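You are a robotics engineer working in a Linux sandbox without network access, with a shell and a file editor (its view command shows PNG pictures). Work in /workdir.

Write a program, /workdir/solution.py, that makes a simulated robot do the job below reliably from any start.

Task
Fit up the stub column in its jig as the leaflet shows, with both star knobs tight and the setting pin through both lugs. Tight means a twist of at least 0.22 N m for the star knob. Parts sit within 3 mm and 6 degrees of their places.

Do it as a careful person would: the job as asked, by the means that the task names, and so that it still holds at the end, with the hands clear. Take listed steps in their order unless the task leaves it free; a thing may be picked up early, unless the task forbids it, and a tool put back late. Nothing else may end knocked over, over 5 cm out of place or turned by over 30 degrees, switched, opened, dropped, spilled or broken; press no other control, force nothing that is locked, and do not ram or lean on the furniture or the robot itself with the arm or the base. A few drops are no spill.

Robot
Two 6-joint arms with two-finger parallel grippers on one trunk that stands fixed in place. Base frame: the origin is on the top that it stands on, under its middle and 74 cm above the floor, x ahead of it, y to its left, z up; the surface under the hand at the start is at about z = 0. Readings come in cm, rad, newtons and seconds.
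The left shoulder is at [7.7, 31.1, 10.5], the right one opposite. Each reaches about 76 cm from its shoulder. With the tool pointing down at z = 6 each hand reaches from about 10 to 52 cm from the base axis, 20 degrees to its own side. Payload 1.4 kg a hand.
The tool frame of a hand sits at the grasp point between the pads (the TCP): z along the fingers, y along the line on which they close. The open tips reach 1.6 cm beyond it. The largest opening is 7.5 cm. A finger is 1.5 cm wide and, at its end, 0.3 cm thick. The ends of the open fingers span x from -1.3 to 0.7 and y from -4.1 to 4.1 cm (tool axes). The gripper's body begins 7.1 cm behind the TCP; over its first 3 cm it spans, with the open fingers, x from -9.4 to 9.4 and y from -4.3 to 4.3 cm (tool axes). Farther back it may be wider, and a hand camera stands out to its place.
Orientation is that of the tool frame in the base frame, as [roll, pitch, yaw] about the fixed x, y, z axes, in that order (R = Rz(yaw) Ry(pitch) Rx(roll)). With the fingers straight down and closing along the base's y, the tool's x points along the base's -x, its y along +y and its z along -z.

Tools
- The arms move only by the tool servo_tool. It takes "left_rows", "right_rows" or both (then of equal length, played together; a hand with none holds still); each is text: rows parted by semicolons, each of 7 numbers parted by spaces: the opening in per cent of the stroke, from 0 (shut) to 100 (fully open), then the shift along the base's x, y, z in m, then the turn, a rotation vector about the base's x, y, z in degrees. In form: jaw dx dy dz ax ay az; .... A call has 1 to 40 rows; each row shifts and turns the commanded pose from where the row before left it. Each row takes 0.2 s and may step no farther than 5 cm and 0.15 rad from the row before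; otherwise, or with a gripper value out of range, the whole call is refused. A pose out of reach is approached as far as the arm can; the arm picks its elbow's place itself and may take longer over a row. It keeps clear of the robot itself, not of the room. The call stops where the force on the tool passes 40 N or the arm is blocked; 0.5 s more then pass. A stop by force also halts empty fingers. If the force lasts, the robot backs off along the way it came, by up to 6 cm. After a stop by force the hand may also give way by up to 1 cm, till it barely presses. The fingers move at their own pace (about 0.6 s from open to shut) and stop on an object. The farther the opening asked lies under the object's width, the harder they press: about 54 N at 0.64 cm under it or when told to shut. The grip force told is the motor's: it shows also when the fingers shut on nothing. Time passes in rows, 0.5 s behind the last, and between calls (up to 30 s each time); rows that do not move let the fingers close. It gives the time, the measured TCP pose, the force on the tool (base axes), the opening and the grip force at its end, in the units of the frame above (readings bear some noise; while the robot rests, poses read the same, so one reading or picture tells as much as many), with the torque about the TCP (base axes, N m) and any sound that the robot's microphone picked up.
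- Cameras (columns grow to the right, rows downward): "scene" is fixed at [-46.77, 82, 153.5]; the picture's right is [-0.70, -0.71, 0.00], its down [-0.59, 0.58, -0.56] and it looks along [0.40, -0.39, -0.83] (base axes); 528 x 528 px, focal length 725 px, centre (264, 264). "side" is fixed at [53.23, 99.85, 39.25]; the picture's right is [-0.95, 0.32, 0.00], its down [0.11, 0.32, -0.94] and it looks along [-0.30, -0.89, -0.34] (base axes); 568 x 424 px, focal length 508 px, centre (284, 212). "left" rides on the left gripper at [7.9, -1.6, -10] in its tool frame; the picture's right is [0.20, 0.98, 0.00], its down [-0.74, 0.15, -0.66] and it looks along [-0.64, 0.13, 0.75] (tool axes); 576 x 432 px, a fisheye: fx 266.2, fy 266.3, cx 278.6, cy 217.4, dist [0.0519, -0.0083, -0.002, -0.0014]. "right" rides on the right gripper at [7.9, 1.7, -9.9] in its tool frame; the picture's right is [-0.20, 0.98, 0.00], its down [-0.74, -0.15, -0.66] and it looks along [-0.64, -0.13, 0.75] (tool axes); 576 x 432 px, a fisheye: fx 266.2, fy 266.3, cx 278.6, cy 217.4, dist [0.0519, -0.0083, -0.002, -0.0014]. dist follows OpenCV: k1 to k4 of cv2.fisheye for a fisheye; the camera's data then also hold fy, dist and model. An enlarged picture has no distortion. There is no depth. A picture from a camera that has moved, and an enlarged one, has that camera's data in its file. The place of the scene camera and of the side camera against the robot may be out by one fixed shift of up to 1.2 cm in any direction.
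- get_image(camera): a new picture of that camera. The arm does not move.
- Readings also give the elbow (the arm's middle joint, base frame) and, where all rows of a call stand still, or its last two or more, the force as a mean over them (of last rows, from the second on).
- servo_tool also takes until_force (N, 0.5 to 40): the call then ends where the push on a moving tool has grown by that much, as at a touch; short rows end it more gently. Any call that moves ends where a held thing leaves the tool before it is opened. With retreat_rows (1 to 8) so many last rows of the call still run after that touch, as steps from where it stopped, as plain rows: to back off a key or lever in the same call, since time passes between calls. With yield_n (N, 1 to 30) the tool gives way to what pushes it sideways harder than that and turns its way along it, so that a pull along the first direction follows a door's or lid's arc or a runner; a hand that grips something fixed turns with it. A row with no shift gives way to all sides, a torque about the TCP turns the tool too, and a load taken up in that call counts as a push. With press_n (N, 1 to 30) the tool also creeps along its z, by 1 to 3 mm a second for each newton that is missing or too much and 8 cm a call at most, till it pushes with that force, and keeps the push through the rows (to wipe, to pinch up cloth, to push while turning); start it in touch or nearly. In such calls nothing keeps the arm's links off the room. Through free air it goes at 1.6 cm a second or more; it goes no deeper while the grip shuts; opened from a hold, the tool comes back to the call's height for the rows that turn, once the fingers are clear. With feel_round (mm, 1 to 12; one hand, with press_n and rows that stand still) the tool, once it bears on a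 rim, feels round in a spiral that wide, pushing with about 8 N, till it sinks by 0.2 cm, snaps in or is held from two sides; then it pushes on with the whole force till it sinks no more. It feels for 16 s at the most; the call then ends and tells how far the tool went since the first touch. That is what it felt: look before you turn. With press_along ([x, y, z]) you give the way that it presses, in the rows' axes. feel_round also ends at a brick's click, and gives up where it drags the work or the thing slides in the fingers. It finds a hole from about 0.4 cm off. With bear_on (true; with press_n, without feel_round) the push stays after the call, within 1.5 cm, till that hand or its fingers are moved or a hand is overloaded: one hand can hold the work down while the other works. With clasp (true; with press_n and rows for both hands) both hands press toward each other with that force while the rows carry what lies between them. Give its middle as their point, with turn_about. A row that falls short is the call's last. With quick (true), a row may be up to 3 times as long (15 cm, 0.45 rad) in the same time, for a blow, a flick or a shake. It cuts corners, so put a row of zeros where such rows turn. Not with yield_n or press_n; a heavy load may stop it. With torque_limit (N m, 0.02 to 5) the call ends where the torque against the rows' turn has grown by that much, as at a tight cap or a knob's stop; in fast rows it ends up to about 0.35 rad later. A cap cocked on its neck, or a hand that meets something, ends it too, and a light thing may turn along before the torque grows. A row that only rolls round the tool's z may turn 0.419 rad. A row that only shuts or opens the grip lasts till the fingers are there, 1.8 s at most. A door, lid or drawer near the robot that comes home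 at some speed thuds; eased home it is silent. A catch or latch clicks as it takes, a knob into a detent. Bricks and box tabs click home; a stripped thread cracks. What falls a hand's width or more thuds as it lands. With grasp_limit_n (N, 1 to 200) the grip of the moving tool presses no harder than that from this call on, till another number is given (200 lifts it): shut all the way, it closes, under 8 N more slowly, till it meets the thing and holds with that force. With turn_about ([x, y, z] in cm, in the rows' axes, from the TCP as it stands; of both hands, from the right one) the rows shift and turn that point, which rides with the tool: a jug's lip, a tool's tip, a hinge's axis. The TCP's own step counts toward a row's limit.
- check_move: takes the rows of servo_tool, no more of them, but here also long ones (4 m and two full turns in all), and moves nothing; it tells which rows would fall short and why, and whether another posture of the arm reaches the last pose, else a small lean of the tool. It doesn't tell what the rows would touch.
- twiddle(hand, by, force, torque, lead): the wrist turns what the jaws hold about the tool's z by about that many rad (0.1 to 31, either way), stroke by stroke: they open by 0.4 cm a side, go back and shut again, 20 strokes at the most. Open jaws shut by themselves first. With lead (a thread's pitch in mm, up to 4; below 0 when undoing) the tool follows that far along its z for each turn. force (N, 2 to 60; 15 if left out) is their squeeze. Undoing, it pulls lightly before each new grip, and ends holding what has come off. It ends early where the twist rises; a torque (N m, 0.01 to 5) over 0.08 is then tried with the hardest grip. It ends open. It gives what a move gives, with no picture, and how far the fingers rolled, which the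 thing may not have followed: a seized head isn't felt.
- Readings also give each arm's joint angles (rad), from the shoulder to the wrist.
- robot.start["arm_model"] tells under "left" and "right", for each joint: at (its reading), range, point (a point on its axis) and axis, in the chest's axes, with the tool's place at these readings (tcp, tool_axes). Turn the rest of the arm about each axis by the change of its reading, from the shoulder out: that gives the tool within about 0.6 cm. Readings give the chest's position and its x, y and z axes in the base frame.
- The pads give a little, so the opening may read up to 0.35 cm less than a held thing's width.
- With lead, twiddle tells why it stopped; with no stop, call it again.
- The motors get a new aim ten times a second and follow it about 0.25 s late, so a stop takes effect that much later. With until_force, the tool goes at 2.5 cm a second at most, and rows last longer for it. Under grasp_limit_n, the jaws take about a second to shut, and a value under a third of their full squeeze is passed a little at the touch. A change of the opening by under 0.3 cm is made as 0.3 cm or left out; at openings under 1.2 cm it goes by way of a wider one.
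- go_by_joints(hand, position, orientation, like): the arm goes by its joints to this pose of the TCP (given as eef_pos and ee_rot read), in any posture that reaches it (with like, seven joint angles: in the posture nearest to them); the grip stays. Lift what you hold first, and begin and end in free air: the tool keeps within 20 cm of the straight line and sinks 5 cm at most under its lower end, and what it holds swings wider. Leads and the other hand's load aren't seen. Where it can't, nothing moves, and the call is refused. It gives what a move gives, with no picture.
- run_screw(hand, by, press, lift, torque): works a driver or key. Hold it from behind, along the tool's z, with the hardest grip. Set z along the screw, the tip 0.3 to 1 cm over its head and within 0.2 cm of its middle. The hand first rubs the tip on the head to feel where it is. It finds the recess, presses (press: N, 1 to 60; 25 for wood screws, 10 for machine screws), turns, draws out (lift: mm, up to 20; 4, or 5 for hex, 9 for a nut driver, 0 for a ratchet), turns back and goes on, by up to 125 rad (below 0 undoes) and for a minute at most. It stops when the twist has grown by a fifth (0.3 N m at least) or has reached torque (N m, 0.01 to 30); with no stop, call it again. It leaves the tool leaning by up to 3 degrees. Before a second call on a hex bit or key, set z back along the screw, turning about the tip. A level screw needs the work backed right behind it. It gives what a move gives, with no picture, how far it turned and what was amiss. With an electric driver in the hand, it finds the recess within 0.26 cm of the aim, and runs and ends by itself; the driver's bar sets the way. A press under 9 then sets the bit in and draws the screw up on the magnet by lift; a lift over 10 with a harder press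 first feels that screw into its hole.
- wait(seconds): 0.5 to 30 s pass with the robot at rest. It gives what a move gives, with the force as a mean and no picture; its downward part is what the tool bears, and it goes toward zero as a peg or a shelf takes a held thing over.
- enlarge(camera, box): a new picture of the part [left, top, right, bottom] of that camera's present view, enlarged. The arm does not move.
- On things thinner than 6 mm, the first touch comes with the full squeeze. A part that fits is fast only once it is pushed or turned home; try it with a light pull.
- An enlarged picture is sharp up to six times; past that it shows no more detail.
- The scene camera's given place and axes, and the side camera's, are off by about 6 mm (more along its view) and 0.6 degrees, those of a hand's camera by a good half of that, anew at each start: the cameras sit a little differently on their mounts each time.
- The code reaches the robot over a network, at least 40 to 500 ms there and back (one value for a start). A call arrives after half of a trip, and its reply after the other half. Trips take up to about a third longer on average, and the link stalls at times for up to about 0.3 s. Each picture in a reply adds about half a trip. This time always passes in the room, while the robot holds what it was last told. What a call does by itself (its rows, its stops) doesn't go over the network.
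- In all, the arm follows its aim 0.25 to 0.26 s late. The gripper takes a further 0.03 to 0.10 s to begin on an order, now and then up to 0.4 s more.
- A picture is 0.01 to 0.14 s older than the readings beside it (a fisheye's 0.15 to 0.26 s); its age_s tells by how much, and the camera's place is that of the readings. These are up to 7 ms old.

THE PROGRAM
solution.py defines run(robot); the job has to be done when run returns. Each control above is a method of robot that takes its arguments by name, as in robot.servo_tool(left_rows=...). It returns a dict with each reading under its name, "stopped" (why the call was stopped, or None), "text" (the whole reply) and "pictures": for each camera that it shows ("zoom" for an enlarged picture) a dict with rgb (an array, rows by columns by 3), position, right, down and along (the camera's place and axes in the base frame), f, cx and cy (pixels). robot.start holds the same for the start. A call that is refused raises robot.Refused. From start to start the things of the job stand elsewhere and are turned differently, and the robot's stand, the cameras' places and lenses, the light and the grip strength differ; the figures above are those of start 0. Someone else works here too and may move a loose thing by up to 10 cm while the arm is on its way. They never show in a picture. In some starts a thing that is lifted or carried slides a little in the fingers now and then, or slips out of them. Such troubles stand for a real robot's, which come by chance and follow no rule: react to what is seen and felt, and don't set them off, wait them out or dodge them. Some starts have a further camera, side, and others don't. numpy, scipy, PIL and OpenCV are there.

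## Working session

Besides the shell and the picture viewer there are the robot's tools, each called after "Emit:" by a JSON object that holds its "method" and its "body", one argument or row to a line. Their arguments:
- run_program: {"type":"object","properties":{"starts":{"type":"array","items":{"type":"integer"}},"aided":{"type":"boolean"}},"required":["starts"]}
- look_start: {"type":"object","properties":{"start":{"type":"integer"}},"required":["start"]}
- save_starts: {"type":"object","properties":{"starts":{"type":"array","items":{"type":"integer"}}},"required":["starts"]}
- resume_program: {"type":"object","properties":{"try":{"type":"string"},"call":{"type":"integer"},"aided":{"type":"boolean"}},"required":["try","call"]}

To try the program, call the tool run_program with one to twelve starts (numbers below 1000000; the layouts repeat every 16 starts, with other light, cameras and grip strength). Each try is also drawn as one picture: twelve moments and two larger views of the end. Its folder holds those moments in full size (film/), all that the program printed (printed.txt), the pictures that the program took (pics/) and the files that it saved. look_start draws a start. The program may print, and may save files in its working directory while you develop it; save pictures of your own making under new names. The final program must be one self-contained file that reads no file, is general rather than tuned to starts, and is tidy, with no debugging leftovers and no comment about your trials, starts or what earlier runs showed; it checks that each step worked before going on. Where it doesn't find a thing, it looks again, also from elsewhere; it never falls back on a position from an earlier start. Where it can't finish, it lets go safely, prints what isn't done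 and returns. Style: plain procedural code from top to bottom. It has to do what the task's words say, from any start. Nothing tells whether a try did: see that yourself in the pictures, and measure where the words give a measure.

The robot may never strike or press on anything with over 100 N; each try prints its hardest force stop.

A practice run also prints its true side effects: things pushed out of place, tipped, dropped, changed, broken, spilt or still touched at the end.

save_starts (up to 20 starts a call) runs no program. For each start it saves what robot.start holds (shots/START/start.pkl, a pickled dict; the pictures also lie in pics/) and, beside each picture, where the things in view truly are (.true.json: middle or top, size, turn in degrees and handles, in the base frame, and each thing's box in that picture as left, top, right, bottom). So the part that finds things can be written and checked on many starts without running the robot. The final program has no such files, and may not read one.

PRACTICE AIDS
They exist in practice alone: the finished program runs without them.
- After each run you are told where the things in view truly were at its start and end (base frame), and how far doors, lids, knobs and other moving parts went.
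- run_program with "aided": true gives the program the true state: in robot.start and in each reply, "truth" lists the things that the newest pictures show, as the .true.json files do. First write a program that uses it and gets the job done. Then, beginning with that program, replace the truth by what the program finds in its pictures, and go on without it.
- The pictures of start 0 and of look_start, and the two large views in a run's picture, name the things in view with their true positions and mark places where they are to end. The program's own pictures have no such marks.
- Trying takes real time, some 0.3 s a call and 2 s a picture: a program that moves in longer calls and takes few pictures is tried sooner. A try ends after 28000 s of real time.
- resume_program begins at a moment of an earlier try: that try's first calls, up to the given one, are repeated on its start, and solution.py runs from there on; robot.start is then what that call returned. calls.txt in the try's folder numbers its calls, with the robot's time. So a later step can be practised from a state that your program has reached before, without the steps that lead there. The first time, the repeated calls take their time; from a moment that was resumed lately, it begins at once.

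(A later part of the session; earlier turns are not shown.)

```bash
cd /workdir; cat dev/t4.py | cut -c1-220; sed -n 1,12p dev/arm.py | cut -c1-200
```

```text
from plan import *
import json,glob,sys
JP={0:(32,15),1:(32,-1),2:(32,24),3:(32,25),4:(27,5),5:(32,15),6:(30.4,4.5),7:(31.4,5),8:(32,15),9:(32,15),10:(32,5),11:(33,25),12:(31,-5.5),13:(39.8,15.6),14:(32,15),15:(32,15)}
def layout(i):
    class R: start=pickle.load(open(f'/workdir/shots/{i}/start.pkl','rb'))
    cell=new_cell(R); cell['unseen']=[]; cell['bench']=((GROUND[...,0]>0)&(GROUND[...,0]<70)&(abs(GROUND[...,1])<55)).astype(np.uint8)
    th={}
    for f in glob.glob(f'/workdir/shots/{i}/pics/*.true.json'):
        for t in json.load(open(f))['things']: th[(t['name'],tuple(t['centre']))]=t
    L=lambda n:[flat(*t['centre'][:2],0,t['yaw']) for t in th.values() if t['name']==n]
    T=cell['things']; J=flat(*JP[i],0,-45 if i==13 else 0); T.update(group(cell,'jig',J))
    T.update(group(cell,'rest',L('plate rest')[0]))
    T.update(group(cell,'holder',L('setting pin')[0]@turn('z',90)@shift(-4.25,5.5)))
    T.update(group(cell,'leaflet',flat(43,-13,0,-6) if i==12 else J@shift(22,0)))
    T.update(group(cell,'post',L('square post')[0]))
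    for k in(0,1): T.update(group(cell,f'strap {k+1}',L('clamp strap')[k])); T.update(group(cell,f'knob {k+1}',L('star knob')[k]))
    for h in SIDE: cell[h]['offsets']=np.array([0,0,0,float(os.environ.get('J4',0)),0,float(os.environ.get('J6',0))])
    return cell
def play(cell,upto=None):
    T=cell['things']; out=[]
    for kind,goals in GOALS.items():
        if kind==upto: break
        names=[n for n in T if kind_of(n)==kind]; goals=list(goals)
        while goals:
            k=int(np.argmax([min(choose(cell,n,g).get('cost',np.inf) for n in names) for g in goals])); goal=goals.pop(k)
            stops=goals if kind=='gusset' else []
            p,n=min(((choose(cell,n,goal),n) for n in names),key=lambda e:e[0].get('cost',np.inf))
            if p.get('cost',np.inf)>9: p,n=min(((choose(cell,n,goal,stops),n) for n in names),key=lambda e:e[0].get('cost',np.inf))
            names.remove(n); s=''
            for leg in range(3):
                if not p: s+='FAIL'; break
                s+=f"{p['hand'][0]}{p['grip']['lean']}{'/%d'%p['to']['stroke'] if p['to']['stroke'] else ''}({p['cost']:.0f})"
                if p['place'] is goal: break
                T[n].update(p['place']); s+='>' if p['place']['parent'] else '_'; p=choose(cell,n,goal,stops)
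            T[n].update(parent=goal['parent'],at=goal['at']); out.append(kind[:2]+':'+s)
    return out
if __name__=='__main__':
  for i in (map(int,sys.argv[1:]) if sys.argv[1:] else range(16)):
    t0=time.time(); print(i,' '.join(play(layout(i))),f'{time.time()-t0:.0f}s',flush=True)
from parts import *

# ---------------------------------------------------------------- keeping clear
# The cell is a dict: the robot, its newest readings, the things (a scene) and each hand's calibration and load.

STROKE = 7.5
STAND = [block(0, 0, 11, 11, 0, 9), block(-3, 0, 9, 9, 9, 30), block(-8, 0, 14, 16, 30, 80)] + [
    b for side in BOTH for b in (block(6, 30 * side, 8, 8, 0, 13), block(6, 30 * side, 7.5, 20.5, 0, 1))]
SHUNNED = [block(0, 0, 12.5, 7, 0, 6.2)] + [
    b for side in BOTH for b in (block(6, 30 * side, 10.2, 10.2, 0, 12.2), block(6, 30 * side, 8.4, 23.4, 0, 7.1))]
ARM_BALLS = {1: [(0, 0, 0, 5.5), (0, 0, 5, 5), (0, 0, 10, 4.3), (0, 0, 16, 4.3), (0, 0, 21, 4.3)],
             2: [(0, 0, 0, 5.2), (5, 0, 5, 4.6), (11, 0, 6, 4), (17, 0, 6, 4), (24.5, 0, 6, 4.6)],
```

```bash
cd /workdir; ls; ls dev; wc -l dev/*.py final.py
```

```text
dev
final.py
pics
runs
shots
solution.py
start0
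A
D
G
L
S
T
__pycache__
arm.py
base.py
build.py
c_fit.py
c_model.py
dbg.py
devtools.py
drawb.py
drawl.py
drops.py
find.py
full.py
geo.py
handle.py
head.txt
kin.py
m.py
m_fing.py
m_fing2.py
m_hold.py
m_jig.py
m_more.py
m_rest.py
m_sole.py
meas.py
parts.py
plan.py
rp.py
see.py
sub.py
t1.py
t2.py
t3.py
t4.py
t5.py
t6.py
t7.py
track.py
why.py
   313 dev/arm.py
    55 dev/base.py
    28 dev/build.py
    21 dev/c_fit.py
    31 dev/c_model.py
     8 dev/dbg.py
    37 dev/devtools.py
    17 dev/drawb.py
    16 dev/drawl.py
    38 dev/drops.py
   164 dev/find.py
    13 dev/full.py
   214 dev/geo.py
  1048 dev/handle.py
    66 dev/kin.py
    11 dev/m.py
    52 dev/m_fing.py
    71 dev/m_fing2.py
    30 dev/m_hold.py
    29 dev/m_jig.py
    42 dev/m_more.py
    18 dev/m_rest.py
    19 dev/m_sole.py
    87 dev/meas.py
   118 dev/parts.py
   328 dev/plan.py
    17 dev/rp.py
    97 dev/see.py
     2 dev/sub.py
    17 dev/t1.py
    20 dev/t2.py
    15 dev/t3.py
    39 dev/t4.py
     7 dev/t5.py
    15 dev/t6.py
     9 dev/t7.py
   217 dev/track.py
    26 dev/why.py
  2495 final.py
  5850 total
```

```bash
cd /workdir; cat dev/plan.py; cat dev/see.py
```

```text
from find import *

# ---------------------------------------------------------------- choosing hands and grips

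def sine(degrees):
    return np.sin(np.radians(degrees))


def toe(lean):
    """How far the lowest corner of a leaning finger lies under the middle of its end."""
    return max(0.5 * sine(lean), -0.76 * sine(lean))


def grip(kind, end, heading, lean, width, spare, cost, lying=np.eye(4), roll=0):
    """A way to hold a thing that stands, or lies at the given pose: the middle of the fingers' ends, and the hand's slant.
    Its exits are the moves, along the fingers or straight up, that take the fingers clear of the thing."""
    tool, exits = inverse(lying) @ aimed(end, heading, lean) @ flat(0, 0, -1.6, roll), []
    fingers = hand_balls('left', 0)[:, :3] * (1, 0, 1)
    for way in [(0, 0, -1)] + [(lying @ tool)[2, :3]] * (lean != 0):
        shifts = np.outer(np.arange(1.5, 9, 0.25), way)
        points = apply(tool, fingers + shifts[:, None])
        gaps = np.min([gaps_to(frame, half, points).min(1) for frame, half in BLOCKS[kind]], 0)
        exits.append(pose(shifts[np.argmax(gaps > 1.1)]))
    if abs(lean) < 15:
        exits.append(exits[-1] @ shift(z=1.6) @ turn('y', -9) @ shift(z=-1.6))
    return {'tool': tool, 'lean': lean, 'upright': lying[2, 2] > 0.9, 'exits': exits,
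            'width': width, 'opening': min(width + 2 * spare, STROKE), 'cost': cost, 'slack': 0.0}


GRIPS = {
    'sole': [grip('sole', (-0.3 + 0.5 * sine(a), side * 4.525, 0.23 + toe(a)), 0, a, 3.95, 0.8, a / 8) for a in (0, 10, 20, 30) for side in BOTH],
    'head': [grip('head', (-0.4 + 1.2 * sine(a), 0, -0.45 + toe(a)), 0, a, 5.6, 0.7, a / 30) for a in (0, 12, 24, 36, 45)]
    + [grip('head', (-0.4 + 0.5 * sine(a), 0, 0.23 + toe(a)), 0, a, 5.6, 0.7, 5 + a / 8) for a in (-15, 0, 15, 30)],
    'strap': [grip('strap', (-0.4 + sine(a), 0, 0.28 + toe(a)), 0, a, 2.4, 0.7, abs(a) / 30) for a in (-30, -15, 0, 12, 24, 34, 42)]
    + [grip('strap', (x, 0, 0.22 + toe(a)), 0, a, 2.4, 0.7, 4) for x, a in ((-2.2, 46), (1, -36))]
    + [grip('strap', (0, -0.4 + 0.5 * sine(a), 0.28 + toe(a)), 90, a, 7.0, 0.3, 6 + abs(a) / 30) for a in (-36, -18, 0, 20, 40)],
    'knob': [grip('knob', (0.9 * sine(a), 0, 0.5), 0, a, 3.3, 0.95, abs(a) / 30) for a in (-28, -14, 0, 12, 24, 36, 44)],
    'post': [grip('post', apply(turn('z', h), (x, 0, z)), h, a, 5.0, 1.0, abs(a - 15) / 30 + (a > 60)) for h in (0, 90) for x, z, a in
             ((-0.6, 6.8, 0), (0, 6.8, 15), (0.6, 6.8, 30), (1.1, 6.8, 45), (1.3, 7.0, 60), (0.6, 7.8, 70))],
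    'gusset': [grip('gusset', (-0.85, 0, 2.7), 180, a, 0.6, 0.6, abs(a - 45) / 15) for a in (38, 45, 54)]
    + [grip('gusset', (-0.9, 0, 2.7), 180, a, 0.6, 0.6, 0.5 + abs(a) / 30) for a in (-24, -12, 0, 12, 24)]
    + [grip('gusset', (-0.6, 0, 3.2), 0, a, 0.6, 0.6, 1 + abs(a) / 15) for a in (-20, -10, 0)]
    + [grip('gusset', (x, 0, z), 0, a, 0.6, 0.6, 2 + a / 10) for x, z, a in ((0.1, 2.6, 7), (0.6, 1.8, 11))],
    'lug': [grip('lug', (-0.5 + 1.8 * sine(a), 0, 1.6 + 0.6 * sine(a)), 0, a, 0.6, 0.5, abs(a) / 45) for a in (-15, 0, 15, 30, 45)]
    + [grip('lug', (0, 0, 3.0), 0, a, 0.6, 0.5, a / 30) for a in (52, 58)],
    'pin': [grip('pin', (x, 0, -0.55), 0, a, 1.2, 0.5, abs(a - 45) / 20) for x, a in ((-3.6, 32), (-3.4, 45), (-3.3, 56))]
    + [grip('pin', (-3.4, 0, -0.55), 180, a, 1.2, 0.5, 1.5) for a in (0, -15, -30)]
    + [grip('pin', (-3.2, 0, toe(a) - 0.37), 0, a, 1.2, 0.5, 6) for a in (30, 42)]
    + [grip('pin', (-3.3, 0, toe(a) - 0.37), 180, a, 1.2, 0.5, 6) for a in (0, -15, -30)]}

# Grips on the post's top from any side, good only to fetch it from afar.
FETCHES = [grip('post', apply(turn('z', h), (x, 0, z)), h, a, 6.0, 0.75, 3 - 3 * x) for h in range(0, 360, 6)
           for x, z, a in ((0.8, 8.4, 68), (0.6, 9.3, 78), (0, 9.5, 80), (-0.4, 9.5, 80), (-1, 9.5, 77))]

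# The poses in which a thing can come to rest on a flat top, and grips that take it up from those that are not upright.
RESTING = {'sole': [np.eye(4)], 'head': [np.eye(4)], 'pin': [shift(z=0.627)],
           'strap': [np.eye(4), shift(0, 0.5, 1.2) @ turn('x', 90)],
           'knob': [np.eye(4), shift(z=2.4) @ turn('x', 180), shift(0, 1.2, 1.76) @ turn('x', 90)],
           'post': [np.eye(4)] + [shift(5, 0, 2.5) @ turn('y', -90) @ turn('z', a) for a in (0, 90)],
           'gusset': [shift(0, 0.88 * a, 0.29) @ turn('x', 90 * a) for a in BOTH]
           + [shift(z=1.9) @ turn('y', -90), shift(z=2.11) @ turn('y', 113.4), shift(z=0.56)],
           'lug': [shift(0, 0.8, 0.29) @ turn('x', 90), shift(z=2.2) @ turn('y', 90), shift(z=4.4) @ turn('y', 180), shift(z=0.56)]}
SLANTS = [(heading, lean) for heading in (0, 180) for lean in (-30, -15, 0, 15, 30, 42)]
RESCUES = {'strap': [grip('strap', (x, 0, 0.7), h, a, 1.0, 0.7, abs(a) / 30, lying=RESTING['strap'][1]) for h, a in SLANTS for x in (-2.6, 2.6)],
           'knob': [grip('knob', (0, 0, 1.7 + toe(a)), h + 30, a, 2.3, 0.7, abs(a) / 30, lying=RESTING['knob'][1]) for h, a in SLANTS]
           + [grip('knob', (0, 0, 2.2), h, a, 2.4, 0.7, abs(a) / 30, lying=RESTING['knob'][2]) for h, a in SLANTS],
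           'post': [grip('post', (1.5, 0, 1.6), h, a, 5.0, 1.0, abs(a) / 30, lying=M) for h, a in SLANTS for M in RESTING['post'][1:]],
           'gusset': [grip('gusset', (-0.05, 0, 0.23 + toe(a)), h + 90, a, 3.7, 0.7, abs(a) / 10, lying=M) for h, a in SLANTS for M in RESTING['gusset'][:2]]
           + [grip('gusset', end, h, a, 0.6, 0.6, abs(a) / 30, lying=M) for h, a in SLANTS
              for end, M in zip([(-0.4, 0, 1.8), (0.4, 0, 1.6)], RESTING['gusset'][2:])],
           'lug': [grip('lug', (0, 0, 0.23 + toe(a)), h + 90, a, 4.4, 0.7, abs(a) / 10, lying=RESTING['lug'][0]) for h, a in SLANTS]
           + [grip('lug', end, h, a, 0.6, 0.6, abs(a) / 30, lying=M) for h, a in SLANTS
              for end, M in zip([(0.3, 0, 2.4), (0, 0, 3.5)], RESTING['lug'][1:])]}

# The turns that leave a thing looking the same.
ALIKE = {kind: [turn('z', a) for a in range(0, 360, step)] for kind, step in
         {'sole': 90, 'head': 180, 'strap': 180, 'knob': 60, 'post': 180, 'gusset': 360, 'lug': 180}.items()}
ALIKE['pin'] = [turn('xz', (roll, a)) for a in (0, 180) for roll in (0, -15, 15, -30, 30, -45, 45, -60, 60)]

# How high a thing's frame is when it stands on the bench, and how far it is lifted to be clear of its place.
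FOOT = {'sole': 0, 'head': 0, 'strap': 0, 'knob': 0, 'post': 0, 'gusset': 0.56, 'lug': 0.56}
LIFT = {'sole': 3.2, 'head': 2.2, 'strap': 3.3, 'knob': 2.6, 'post': 2.4, 'gusset': 2.4, 'lug': 2.0, 'pin': 2.0}

# How far apart along their fingers two hands begin and end when they pass a thing on.
APART = 6.5


def station(parent, at, **marks):
    return {'parent': parent, 'at': at, **marks}


GOALS = {'sole': [station('jig', shift(z=2))],
         'strap': [station('jig', flat(a * 4.5, a * 9, 2.6, 90)) for a in BOTH],
         'knob': [station('jig', shift(a * 4.5, a * 9, 3.6), strokes=(120,)) for a in BOTH],
         'post': [station('sole', turn('z', 90))],
         'gusset': [station('sole', turn('z', a) @ shift(4.5, 0, 0.6)) for a in range(0, 360, 90)],
         'head': [station('post', shift(z=10))],
         'lug': [station('head', shift(0, a * 1.6, 0.6)) for a in BOTH],
         'pin': [station('head', flat(0, 0, 3.2, 90))]}


def where(cell, place):
    return placed(cell['things'], place['parent']) @ place['at']


def lifted(kind, place, M, more=0.0):
    """The pose from which a held thing goes to M at a station: a gusset keeps off the post, the pin comes endwise."""
    if kind == 'pin' and place['parent'] == 'head':
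        return shift(z=0.4 * more) @ M @ shift(-place.get('endwise', 7.6) - 0.5 * more)
    height = (LIFT[kind] if place['parent'] or place.get('perched') else 1.2) + more
    return shift(z=height) @ M @ shift(0.2 * height * (kind == 'gusset' and place['parent'] == 'sole'))


def reach_cost(cell, hand, kind, place, g, way):
    """How awkward it is for an arm to serve a station by a grip, and the joint angles that it passes there."""
    M = where(cell, place) @ way['alike']
    tool = M @ g['tool']
    if way['stroke'] and tool[2, 2] > -0.89:
        return np.inf, None
    strokes = [M @ turn('z', -a) @ g['tool'] for a in np.arange(way['stroke'] + 15, 20, -45)]
    q = [joints_for(cell[hand], passed) for passed in [tool, lifted(kind, place, M) @ g['tool'], tool @ way['exit']] + strokes]
    room = min(leeway(cell[hand], angles) for angles in q) + g['slack'] / 8
    if room < 0.03:
        return np.inf, None
    cost = g['cost'] / 2 + 30 * (1 - way['exit'][2, 2]) + abs(tool[2, 1]) * (3 if place['parent'] == 'holder' else 1)
    bend = min(angles[2] for angles in q)
    cost += 0.12 / room + 0.12 / (bend - 0.2) ** 2 + np.interp(bend, (0.5, 0.75), (6, 0)) + 0.4 * abs(q[0][4]) + 0.2 * abs(q[0][5])
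    if way['stroke']:
        cost += abs(g['lean']) / 8 + 3e4 / way['stroke'] ** 2 - 1.5
    return cost, np.vstack([np.linspace(q[0], end, 12)[[1, 6, 11]] for end in q[1:3]] + q[3:])


def crowding_cost(cell, hand, q, g, blocks):
    """Grows as the fingers, or with a wider berth the rest of the arm, come near to other things."""
    balls = np.unique(np.vstack([hand_balls(hand, g['opening']), hand_balls(hand, g['width'])]), axis=0)
    gap, berth = (clearance(cell, hand, q, balls[rows], blocks).min() + g['slack'] for rows in (balls[:, 3] == 0, balls[:, 3] > 0))
    return 0.2 / gap + 1.2 / (berth - 0.3) if gap > 0.05 and berth > 0.5 else np.inf


def ways_at(cell, name, place, holds, alikes=None):
    """The best way in which each hold, a hand and a grip, can serve a station:
    its cost, the thing's like pose, the fingers' exit and, for a knob, the stroke."""
    kind, ways, blocks = kind_of(name), {}, obstacles(cell, without=[name])
    for k, (hand, g) in holds.items():
        tries = [{'alike': alike, 'exit': out, 'stroke': stroke} for alike in alikes or ALIKE[kind]
                 for out in g['exits'] for stroke in place.get('strokes', (0,))]
        least = np.inf
        for cost, q, way in sorted(((*reach_cost(cell, hand, kind, place, g, way), way) for way in tries), key=lambda entry: entry[0])[:16]:
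            if cost + 0.6 < least:
                cost += crowding_cost(cell, hand, q, g, blocks)
                if cost < least:
                    least, ways[k] = cost, dict(way, cost=cost)
    return ways


def cheapest(here, there):
    """The cost of the best single carry between two stations, and its hold."""
    return min(((here[k]['cost'] + there[k]['cost'], k) for k in here if k in there), default=(np.inf, None))


def bare_spots(cell, name, radius, near):
    """Points of the bench with so much room round them for a thing, the handiest first."""
    room = cv2.distanceTransform((cell['bench'] * ~taken(cell, [name])).astype(np.uint8), cv2.DIST_L2, 5) * CELL
    spots = GROUND[::8, 32::8][room[::8, 32::8] > max(radius, {'sole': 10.5, 'head': 6.5}.get(name, 0))]
    reach = np.linalg.norm(spots[:, None] - [(6, 30), (6, -30)], axis=2).min(1)
    start, end = (np.linalg.norm(spots - point, axis=1) for point in (placed(cell['things'], name)[:2, 3], near))
    chosen = []
    for spot in spots[np.argsort(end + 0.3 * start + 2 * np.maximum(22 - reach, 0))]:
        if len(chosen) < 70 and all(np.linalg.norm(spot - before) > 5 for before in chosen):
            chosen.append(spot)
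    return chosen


def bench_stops(cell, name, goal):
    """Stations on the bare bench at which a thing can wait for a new grip."""
    kind = kind_of(name)
    spots = bare_spots(cell, name, 4.8, where(cell, goal)[:2, 3]) if kind in FOOT else []
    return [station(None, flat(*spot, FOOT[kind], yaw)) for spot in spots for yaw in range(0, 360 // len(ALIKE[kind]), 30)]


def holds_of(grips):
    return dict(enumerate(itertools.product(SIDE, grips)))


def present_hold(cell, name):
    """The hand that holds a thing, and the grip as it truly is."""
    thing = cell['things'][name]
    return thing['parent'], dict(thing['grip'], tool=inverse(thing['at']), cost=0, slack=0.2)


def choose(cell, name, goal, stops=None):
    """The first carry of the best way to the goal, straight or, if stops are given, by one of them or by the bare bench
    for a new grip: its cost, hand and grip, the way at the start, the station and the way there."""
    thing, kind = cell['things'][name], kind_of(name)
    holds = holds_of(GRIPS[kind])
    there = ways_at(cell, name, goal, holds)
    if thing['parent'] in SIDE:
        holds[-1], here = present_hold(cell, name), {-1: {'cost': 1}} if thing['grip']['upright'] else {}
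        there |= ways_at(cell, name, goal, {-1: holds[-1]})
    else:
        here = ways_at(cell, name, thing, holds)
    for k, way in (*here.items(), *there.items()):
        way['cost'] += 2.5 * cell['failures'].count((name, holds[k][0], holds[k][1]['lean']))
    direct, key = cheapest(here, there)
    best, place, ways = direct, goal, there
    if best > 9 and here and there and stops is not None:
        for count, stop in enumerate(stops + bench_stops(cell, name, goal)):
            via = ways_at(cell, name, stop, {k: holds[k] for k in here})
            first, first_key = cheapest(here, via)
            if first < best:
                second, _ = cheapest(ways_at(cell, name, stop, {k: holds[k] for k in there if k >= 0}), there)
                cost = first + second + (stop['parent'] is None) * FOOT[kind] * 3
                if cost < best and second < direct - 1:
                    best, key, place, ways = cost, first_key, stop, via
            if best < 9 + count / 8:
                break
    if key is None:
        return {}
    return {'cost': best, 'hand': holds[key][0], 'grip': holds[key][1], 'from': here[key], 'place': place, 'to': ways[key]}


def takings(kind, giver, held):
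    """The ways in which the other hand can close on a thing that is held by a grip: a cost, its grip's number and the like pose."""
    blocks, found = hand_blocks(giver, held['width'], held['tool']) + hand_blocks(giver, held['opening'], held['tool']), []
    for (k, g), alike in itertools.product(enumerate(GRIPS[kind]), ALIKE[kind]):
        tools = np.array([alike @ g['tool'] @ shift(z=-back) for back in (0, 1.5, 3, APART)])
        balls = carried(tools, np.vstack([hand_balls(other(giver), g[key]) for key in ('width', 'opening')]))
        gap = min((gaps_to(frame, half, balls[..., :3]) - 1.3 * balls[..., 3]).min() for frame, half in blocks)
        if gap > 0.15:
            found.append((1.5 / gap, k, alike))
    return sorted(found, key=lambda entry: entry[0])


def choose_rescue(cell, name):
    """The best way to take up a thing, however it lies, so that the other hand can take it over."""
    kind, plans = kind_of(name), []
    if cell['things'][name]['parent'] in SIDE:
        return dict(zip(('hand', 'grip'), present_hold(cell, name)))
    holds = holds_of(GRIPS[kind] + RESCUES.get(kind, []))
    for k, way in ways_at(cell, name, cell['things'][name], holds).items():
        hand, g = holds[k]
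        for cost, _, _ in takings(kind, hand, g)[:1]:
            cost += way['cost'] + 2.5 * cell['failures'].count((name, hand, g['lean']))
            plans.append({'cost': cost, 'hand': hand, 'grip': g, 'from': way})
    return min(plans, key=lambda plan: plan['cost'], default={})


def choose_fetch(cell, name):
    """How a hand best gets hold of the post where it stands out of good reach."""
    holds = holds_of(FETCHES if name == 'post' else [])
    ways = ways_at(cell, name, cell['things'][name], holds, [np.eye(4)])
    plans = [{'cost': way['cost'], 'hand': holds[k][0], 'grip': holds[k][1], 'from': way, 'fetch': True} for k, way in ways.items()]
    return min(plans, key=lambda plan: plan['cost'], default={})


def choose_drag(cell, name):
    """How the shut fingertips best press their lowest corner on a low thing's middle, where a strap or a knob has a hole,
    and draw it to where it is easily taken."""
    kind, thing = kind_of(name), cell['things'][name]
    points, blocks = skin(kind, thing['at']), obstacles(cell, without=[name])
    if thing['parent'] or kind == 'sole' or np.ptp(points[:, 2]) > 7:
        return {}
    top = np.r_[apply(thing['at'], middle_of(kind))[:2], points[:, 2].max() + 0.5]

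    def press(heading, lean, roll):
        tips = apply(aimed((0, 0, 0), heading, lean) @ turn('z', roll), list(itertools.product((0.37, -0.75), (-0.3, 0.3), [0])))
        return grip(kind, top - tips[tips[:, 2] < tips[:, 2].min() + 0.05].mean(0), heading, lean, 0, 0, 9 / abs(lean), thing['at'], roll)

    presses = holds_of(itertools.starmap(press, itertools.product(range(0, 360, 20), (-38, -22, 22, 42), (0, -45, 45, -68, 68))))
    here, plans = ways_at(cell, name, thing, presses, [np.eye(4)]), []
    presses = {k: presses[k] for k in sorted(here, key=lambda k: here[k]['cost'])[:12]}
    inland = GROUND[cv2.erode(cell['bench'], np.ones((30, 30))) > 0]
    for far, angle in itertools.product((3, 6, 10, 14), range(0, 360, 30)):
        step = apply(turn('z', angle), (far, 0, 0))
        path = points[::3] + np.linspace((0, 0, 0.15), step + (0, 0, 0.15), 2 * far)[:, None]
        if np.abs(inland - (top + step)[:2]).max(1).min() < 1 and all(gaps_to(frame, half, path).min() > 0 for frame, half in blocks):
            halfway, end = (station(None, pose(part * step) @ thing['at']) for part in (0.5, 1))
            takes = sorted(way['cost'] for way in ways_at(cell, name, end, holds_of(GRIPS[kind] + RESCUES.get(kind, []))).values())
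            on_the_way = ways_at(cell, name, halfway, presses, [np.eye(4)])
            cost, k = cheapest(here, ways_at(cell, name, end, {k: presses[k] for k in on_the_way}, [np.eye(4)]))
            if k is not None:
                cost += far / 4 + np.minimum(takes + [40] * 3, 40)[:3].mean()
                plans.append({'cost': cost, 'hand': presses[k][0], 'grip': presses[k][1], 'from': here[k], 'drag': step})
    return min(plans, key=lambda plan: plan['cost'], default={})


def next_move(cell, name, goal, stops, stuck):
    """The plan for a thing's next move. The arms' margins from their own limits are lessened only where there is none."""
    for daring in (0, 0.7, 1.4):
        for hand in SIDE:
            cell[hand]['daring'] = daring
        if ways_at(cell, name, goal, holds_of(GRIPS[kind_of(name)])):
            plan = choose(cell, name, goal, stops) or choose_rescue(cell, name)
            if cell['things'][name]['parent'] not in SIDE and (stuck or plan.get('cost', np.inf) > 25):
                plan = choose_drag(cell, name) or choose_fetch(cell, name) or plan
            if plan:
                return plan
    raise Trouble(f'no hand can take the {name} from where it is to its place')


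def choose_meeting(cell, name, goal):
    """Where two hands best pass a held thing on: the giver's joint angles, and the taker's grip and way."""
    kind, (giver, held) = kind_of(name), present_hold(cell, name)
    taker, rng = other(giver), np.random.default_rng(len(cell['failures']))
    there = ways_at(cell, name, goal, {k: (taker, g) for k, g in enumerate(GRIPS[kind])})
    options = sorted(((cost + there.get(k, {'cost': 8 + GRIPS[kind][k]['cost']})['cost'], GRIPS[kind][k], alike)
                      for cost, k, alike in takings(kind, giver, held)), key=lambda option: option[0])[:8]

    def strain(hand, tool):
        q = [joints_for(cell[hand], tool @ shift(z=-back)) for back in (0, APART)]
        room = min(leeway(cell[hand], angles) for angles in q)
        return (0.5 / room + 0.5 / q[0][2] ** 2, np.array(q)) if room > 0.15 else (np.inf, None)

    choices = []
    for R in Rotation.random(8000, random_state=rng).as_matrix():
        M = pose(rng.uniform((18, -18, 10), (42, 18, 32)), R)
        first, giving = strain(giver, M @ held['tool'])
        for cost, g, alike in options if first < np.inf else []:
            second, taking = strain(taker, M @ alike @ g['tool'])
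            choices += [(cost + first + second + M[2, 3] / 10, giving, taking, g, alike)] * int(second < np.inf)
    blocks = obstacles(cell)
    for cost, giving, taking, g, alike in sorted(choices, key=lambda choice: choice[0]):
        giver_arm = arm_blocks(cell, giver, giving[0])
        if (clearance(cell, giver, giving, load_balls(cell, giver), blocks).min() > 2.5
                and clearance(cell, taker, taking, hand_balls(taker, g['opening']), blocks + giver_arm[:3]).min() > 2.5):
            note('MEET', giver, cost, len(choices), g['lean'], giving[0], taking[0])
            return giving[0], g, {'alike': alike, 'exit': shift(z=-APART)}
    raise Trouble(f'the {name} cannot be passed to the other hand')
from arm import *

# ---------------------------------------------------------------- looking

def new_cell(robot):
    cell = {'robot': robot, 'now': robot.start, 'things': {}, 'views': [], 'done': {}, 'failures': [],
            'unseen': [block(55, 0, 90, 200, 0, 11), block(70, 0, 40, 200, 0, 30)]}
    for hand in SIDE:
        lens = robot.start['pictures'][hand]
        cell[hand] = {'foot': DRAWN[hand]['foot'], 'pads': DRAWN[hand]['pads'] + (-0.2, 0, 0.22), 'offsets': np.zeros(6),
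                      'first joints': joints_read(cell, hand), 'drift': np.eye(4), 'jaw': STROKE, 'daring': 0, 'lens': lens,
                      'mount': inverse(tool_read(robot.start, hand)) @ camera_pose(lens),
                      'mount doubt': doubt(0.4, 0.4, 0.6, 0.3, 0.3, 0.3)}
        cell['things'][hand] = node(None, tool_now(cell, hand))
    return cell


def wide_picture(cell, hand):
    come_to_rest(cell, hand)
    return cell['robot'].get_image(camera=hand)['pictures'][hand]


def close_picture(cell, hand, points):
    """An enlarged picture round points that are given in the camera's frame."""
    lens = cell[hand]['lens']
    size = np.array(lens['rgb'].shape[1::-1])
    pixels = project(lens, points)
    low = np.clip(pixels.min(0) - 8, (60, 0), size - (120, 60))
    high = np.clip(pixels.max(0) + 8, low + 50, size - (60, 0))
    return cell['robot'].enlarge(camera=hand, box=[int(v) for v in (*low, *high)])['pictures']['zoom']


def share(n):
    """The part of a node's edges that the last fit found."""
    return n['matched'] / max(n['expected'], 10)


def calibrate_mount(cell, hand):
    """Finds the camera's true place on the gripper from the fingers' outline."""
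    arm, opening = cell[hand], cell['now'][hand + '_grip_width']
    tips = [(0, side * (opening / 2 + 1.2), z) for side in BOTH for z in (2, -2)]
    picture = close_picture(cell, hand, apply(inverse(arm['mount']), tips))
    scene = {'camera': node(None, arm['mount'], root=arm['mount doubt']), 'fingers': node(None, np.eye(4), fingers_mesh(opening))}
    search(scene, 'camera', picture, 'camera')
    fit(scene, [(picture, 'camera')], (8, 5, 3, 2))
    note('mount', hand, share(scene['fingers']), apply(inverse(placed(scene, 'camera')), (0, 0, 0)))
    if share(scene['fingers']) > 0.3:
        arm['mount'] = placed(scene, 'camera')
        arm['mount doubt'] = np.linalg.cholesky(scene['camera']['covariance'] + doubt(0.02, 0.02, 0.04, 0.02, 0.02, 0.02) ** 2)


def viewpoint(cell, hand, target, distance, roll=None, sides=None):
    """The cost and the joint angles of a pose from which the hand's camera sees a point from about that far,
    from above or from one of these sides."""
    rng, now = np.random.default_rng(int(cell['now']['time'])), joints_now(cell, hand)
    choices = []
    for _ in range(1200):
        slant = abs(rng.normal(0, 30)) if sides is None else rng.uniform(0, 70)
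        far, aside = distance * rng.uniform(0.8, 1.25), rng.uniform((-32, -18), (-6, 18))
        eye = pose(target) @ turn('zxz', (rng.uniform(0, 360), 180 - slant, rng.uniform(0, 360))) @ shift(z=-far)
        q = joints_for(cell[hand], eye @ turn('xy', aside) @ inverse(cell[hand]['mount']))
        if leeway(cell[hand], q) > 0.12 and q[2] > 0.5:
            cost = slant / 25 if sides is None else 4 * np.arccos((-sides @ eye[:3, 2]).max())
            cost += max(aside[0] + 18, 0) / 12 + 4 * abs(np.log(far / distance)) + (0.25 * np.abs(q - now).sum() if roll is None else abs(q[5] - roll))
            choices.append((cost, q))
    balls, blocks = load_balls(cell, hand), obstacles(cell)
    for cost, q in sorted(choices, key=lambda choice: choice[0]):
        if clearance(cell, hand, q, balls, blocks)[0] > 3:
            return cost, q
    return np.inf, None


def view(cell, target, distance, hands=SIDE, roll=None, sides=None):
    """Has the handier arm look at a point and keeps the picture; tells which hand that is, if any could."""
    _, q, hand = min(((*viewpoint(cell, hand, target, distance, roll, sides), hand) for hand in hands), key=lambda choice: choice[0])
    if q is None:
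        return None
    try:
        park(cell, other(hand))
        travel(cell, hand, q)
        if cell[hand]['jaw'] < STROKE and not any(thing['parent'] == hand for thing in cell['things'].values()):
            open_to(cell, hand, STROKE)
    except Trouble:
        return None
    cell['views'].append({'hand': hand, 'picture': wide_picture(cell, hand), 'joints': joints_read(cell, hand),
                          'opening': cell['now'][hand + '_grip_width']})
    return hand


def tool_of(cell, seen):
    return links(cell[seen['hand']], seen['joints'] + cell[seen['hand']]['offsets'])[-1]


def park(cell, hand):
    goal = np.array([SIDE[hand] * 0.5, -0.35, 1.75, 1.2, 0, 0])
    if np.abs(joints_now(cell, hand) - goal).max() > 0.2:
        travel(cell, hand, goal)
```

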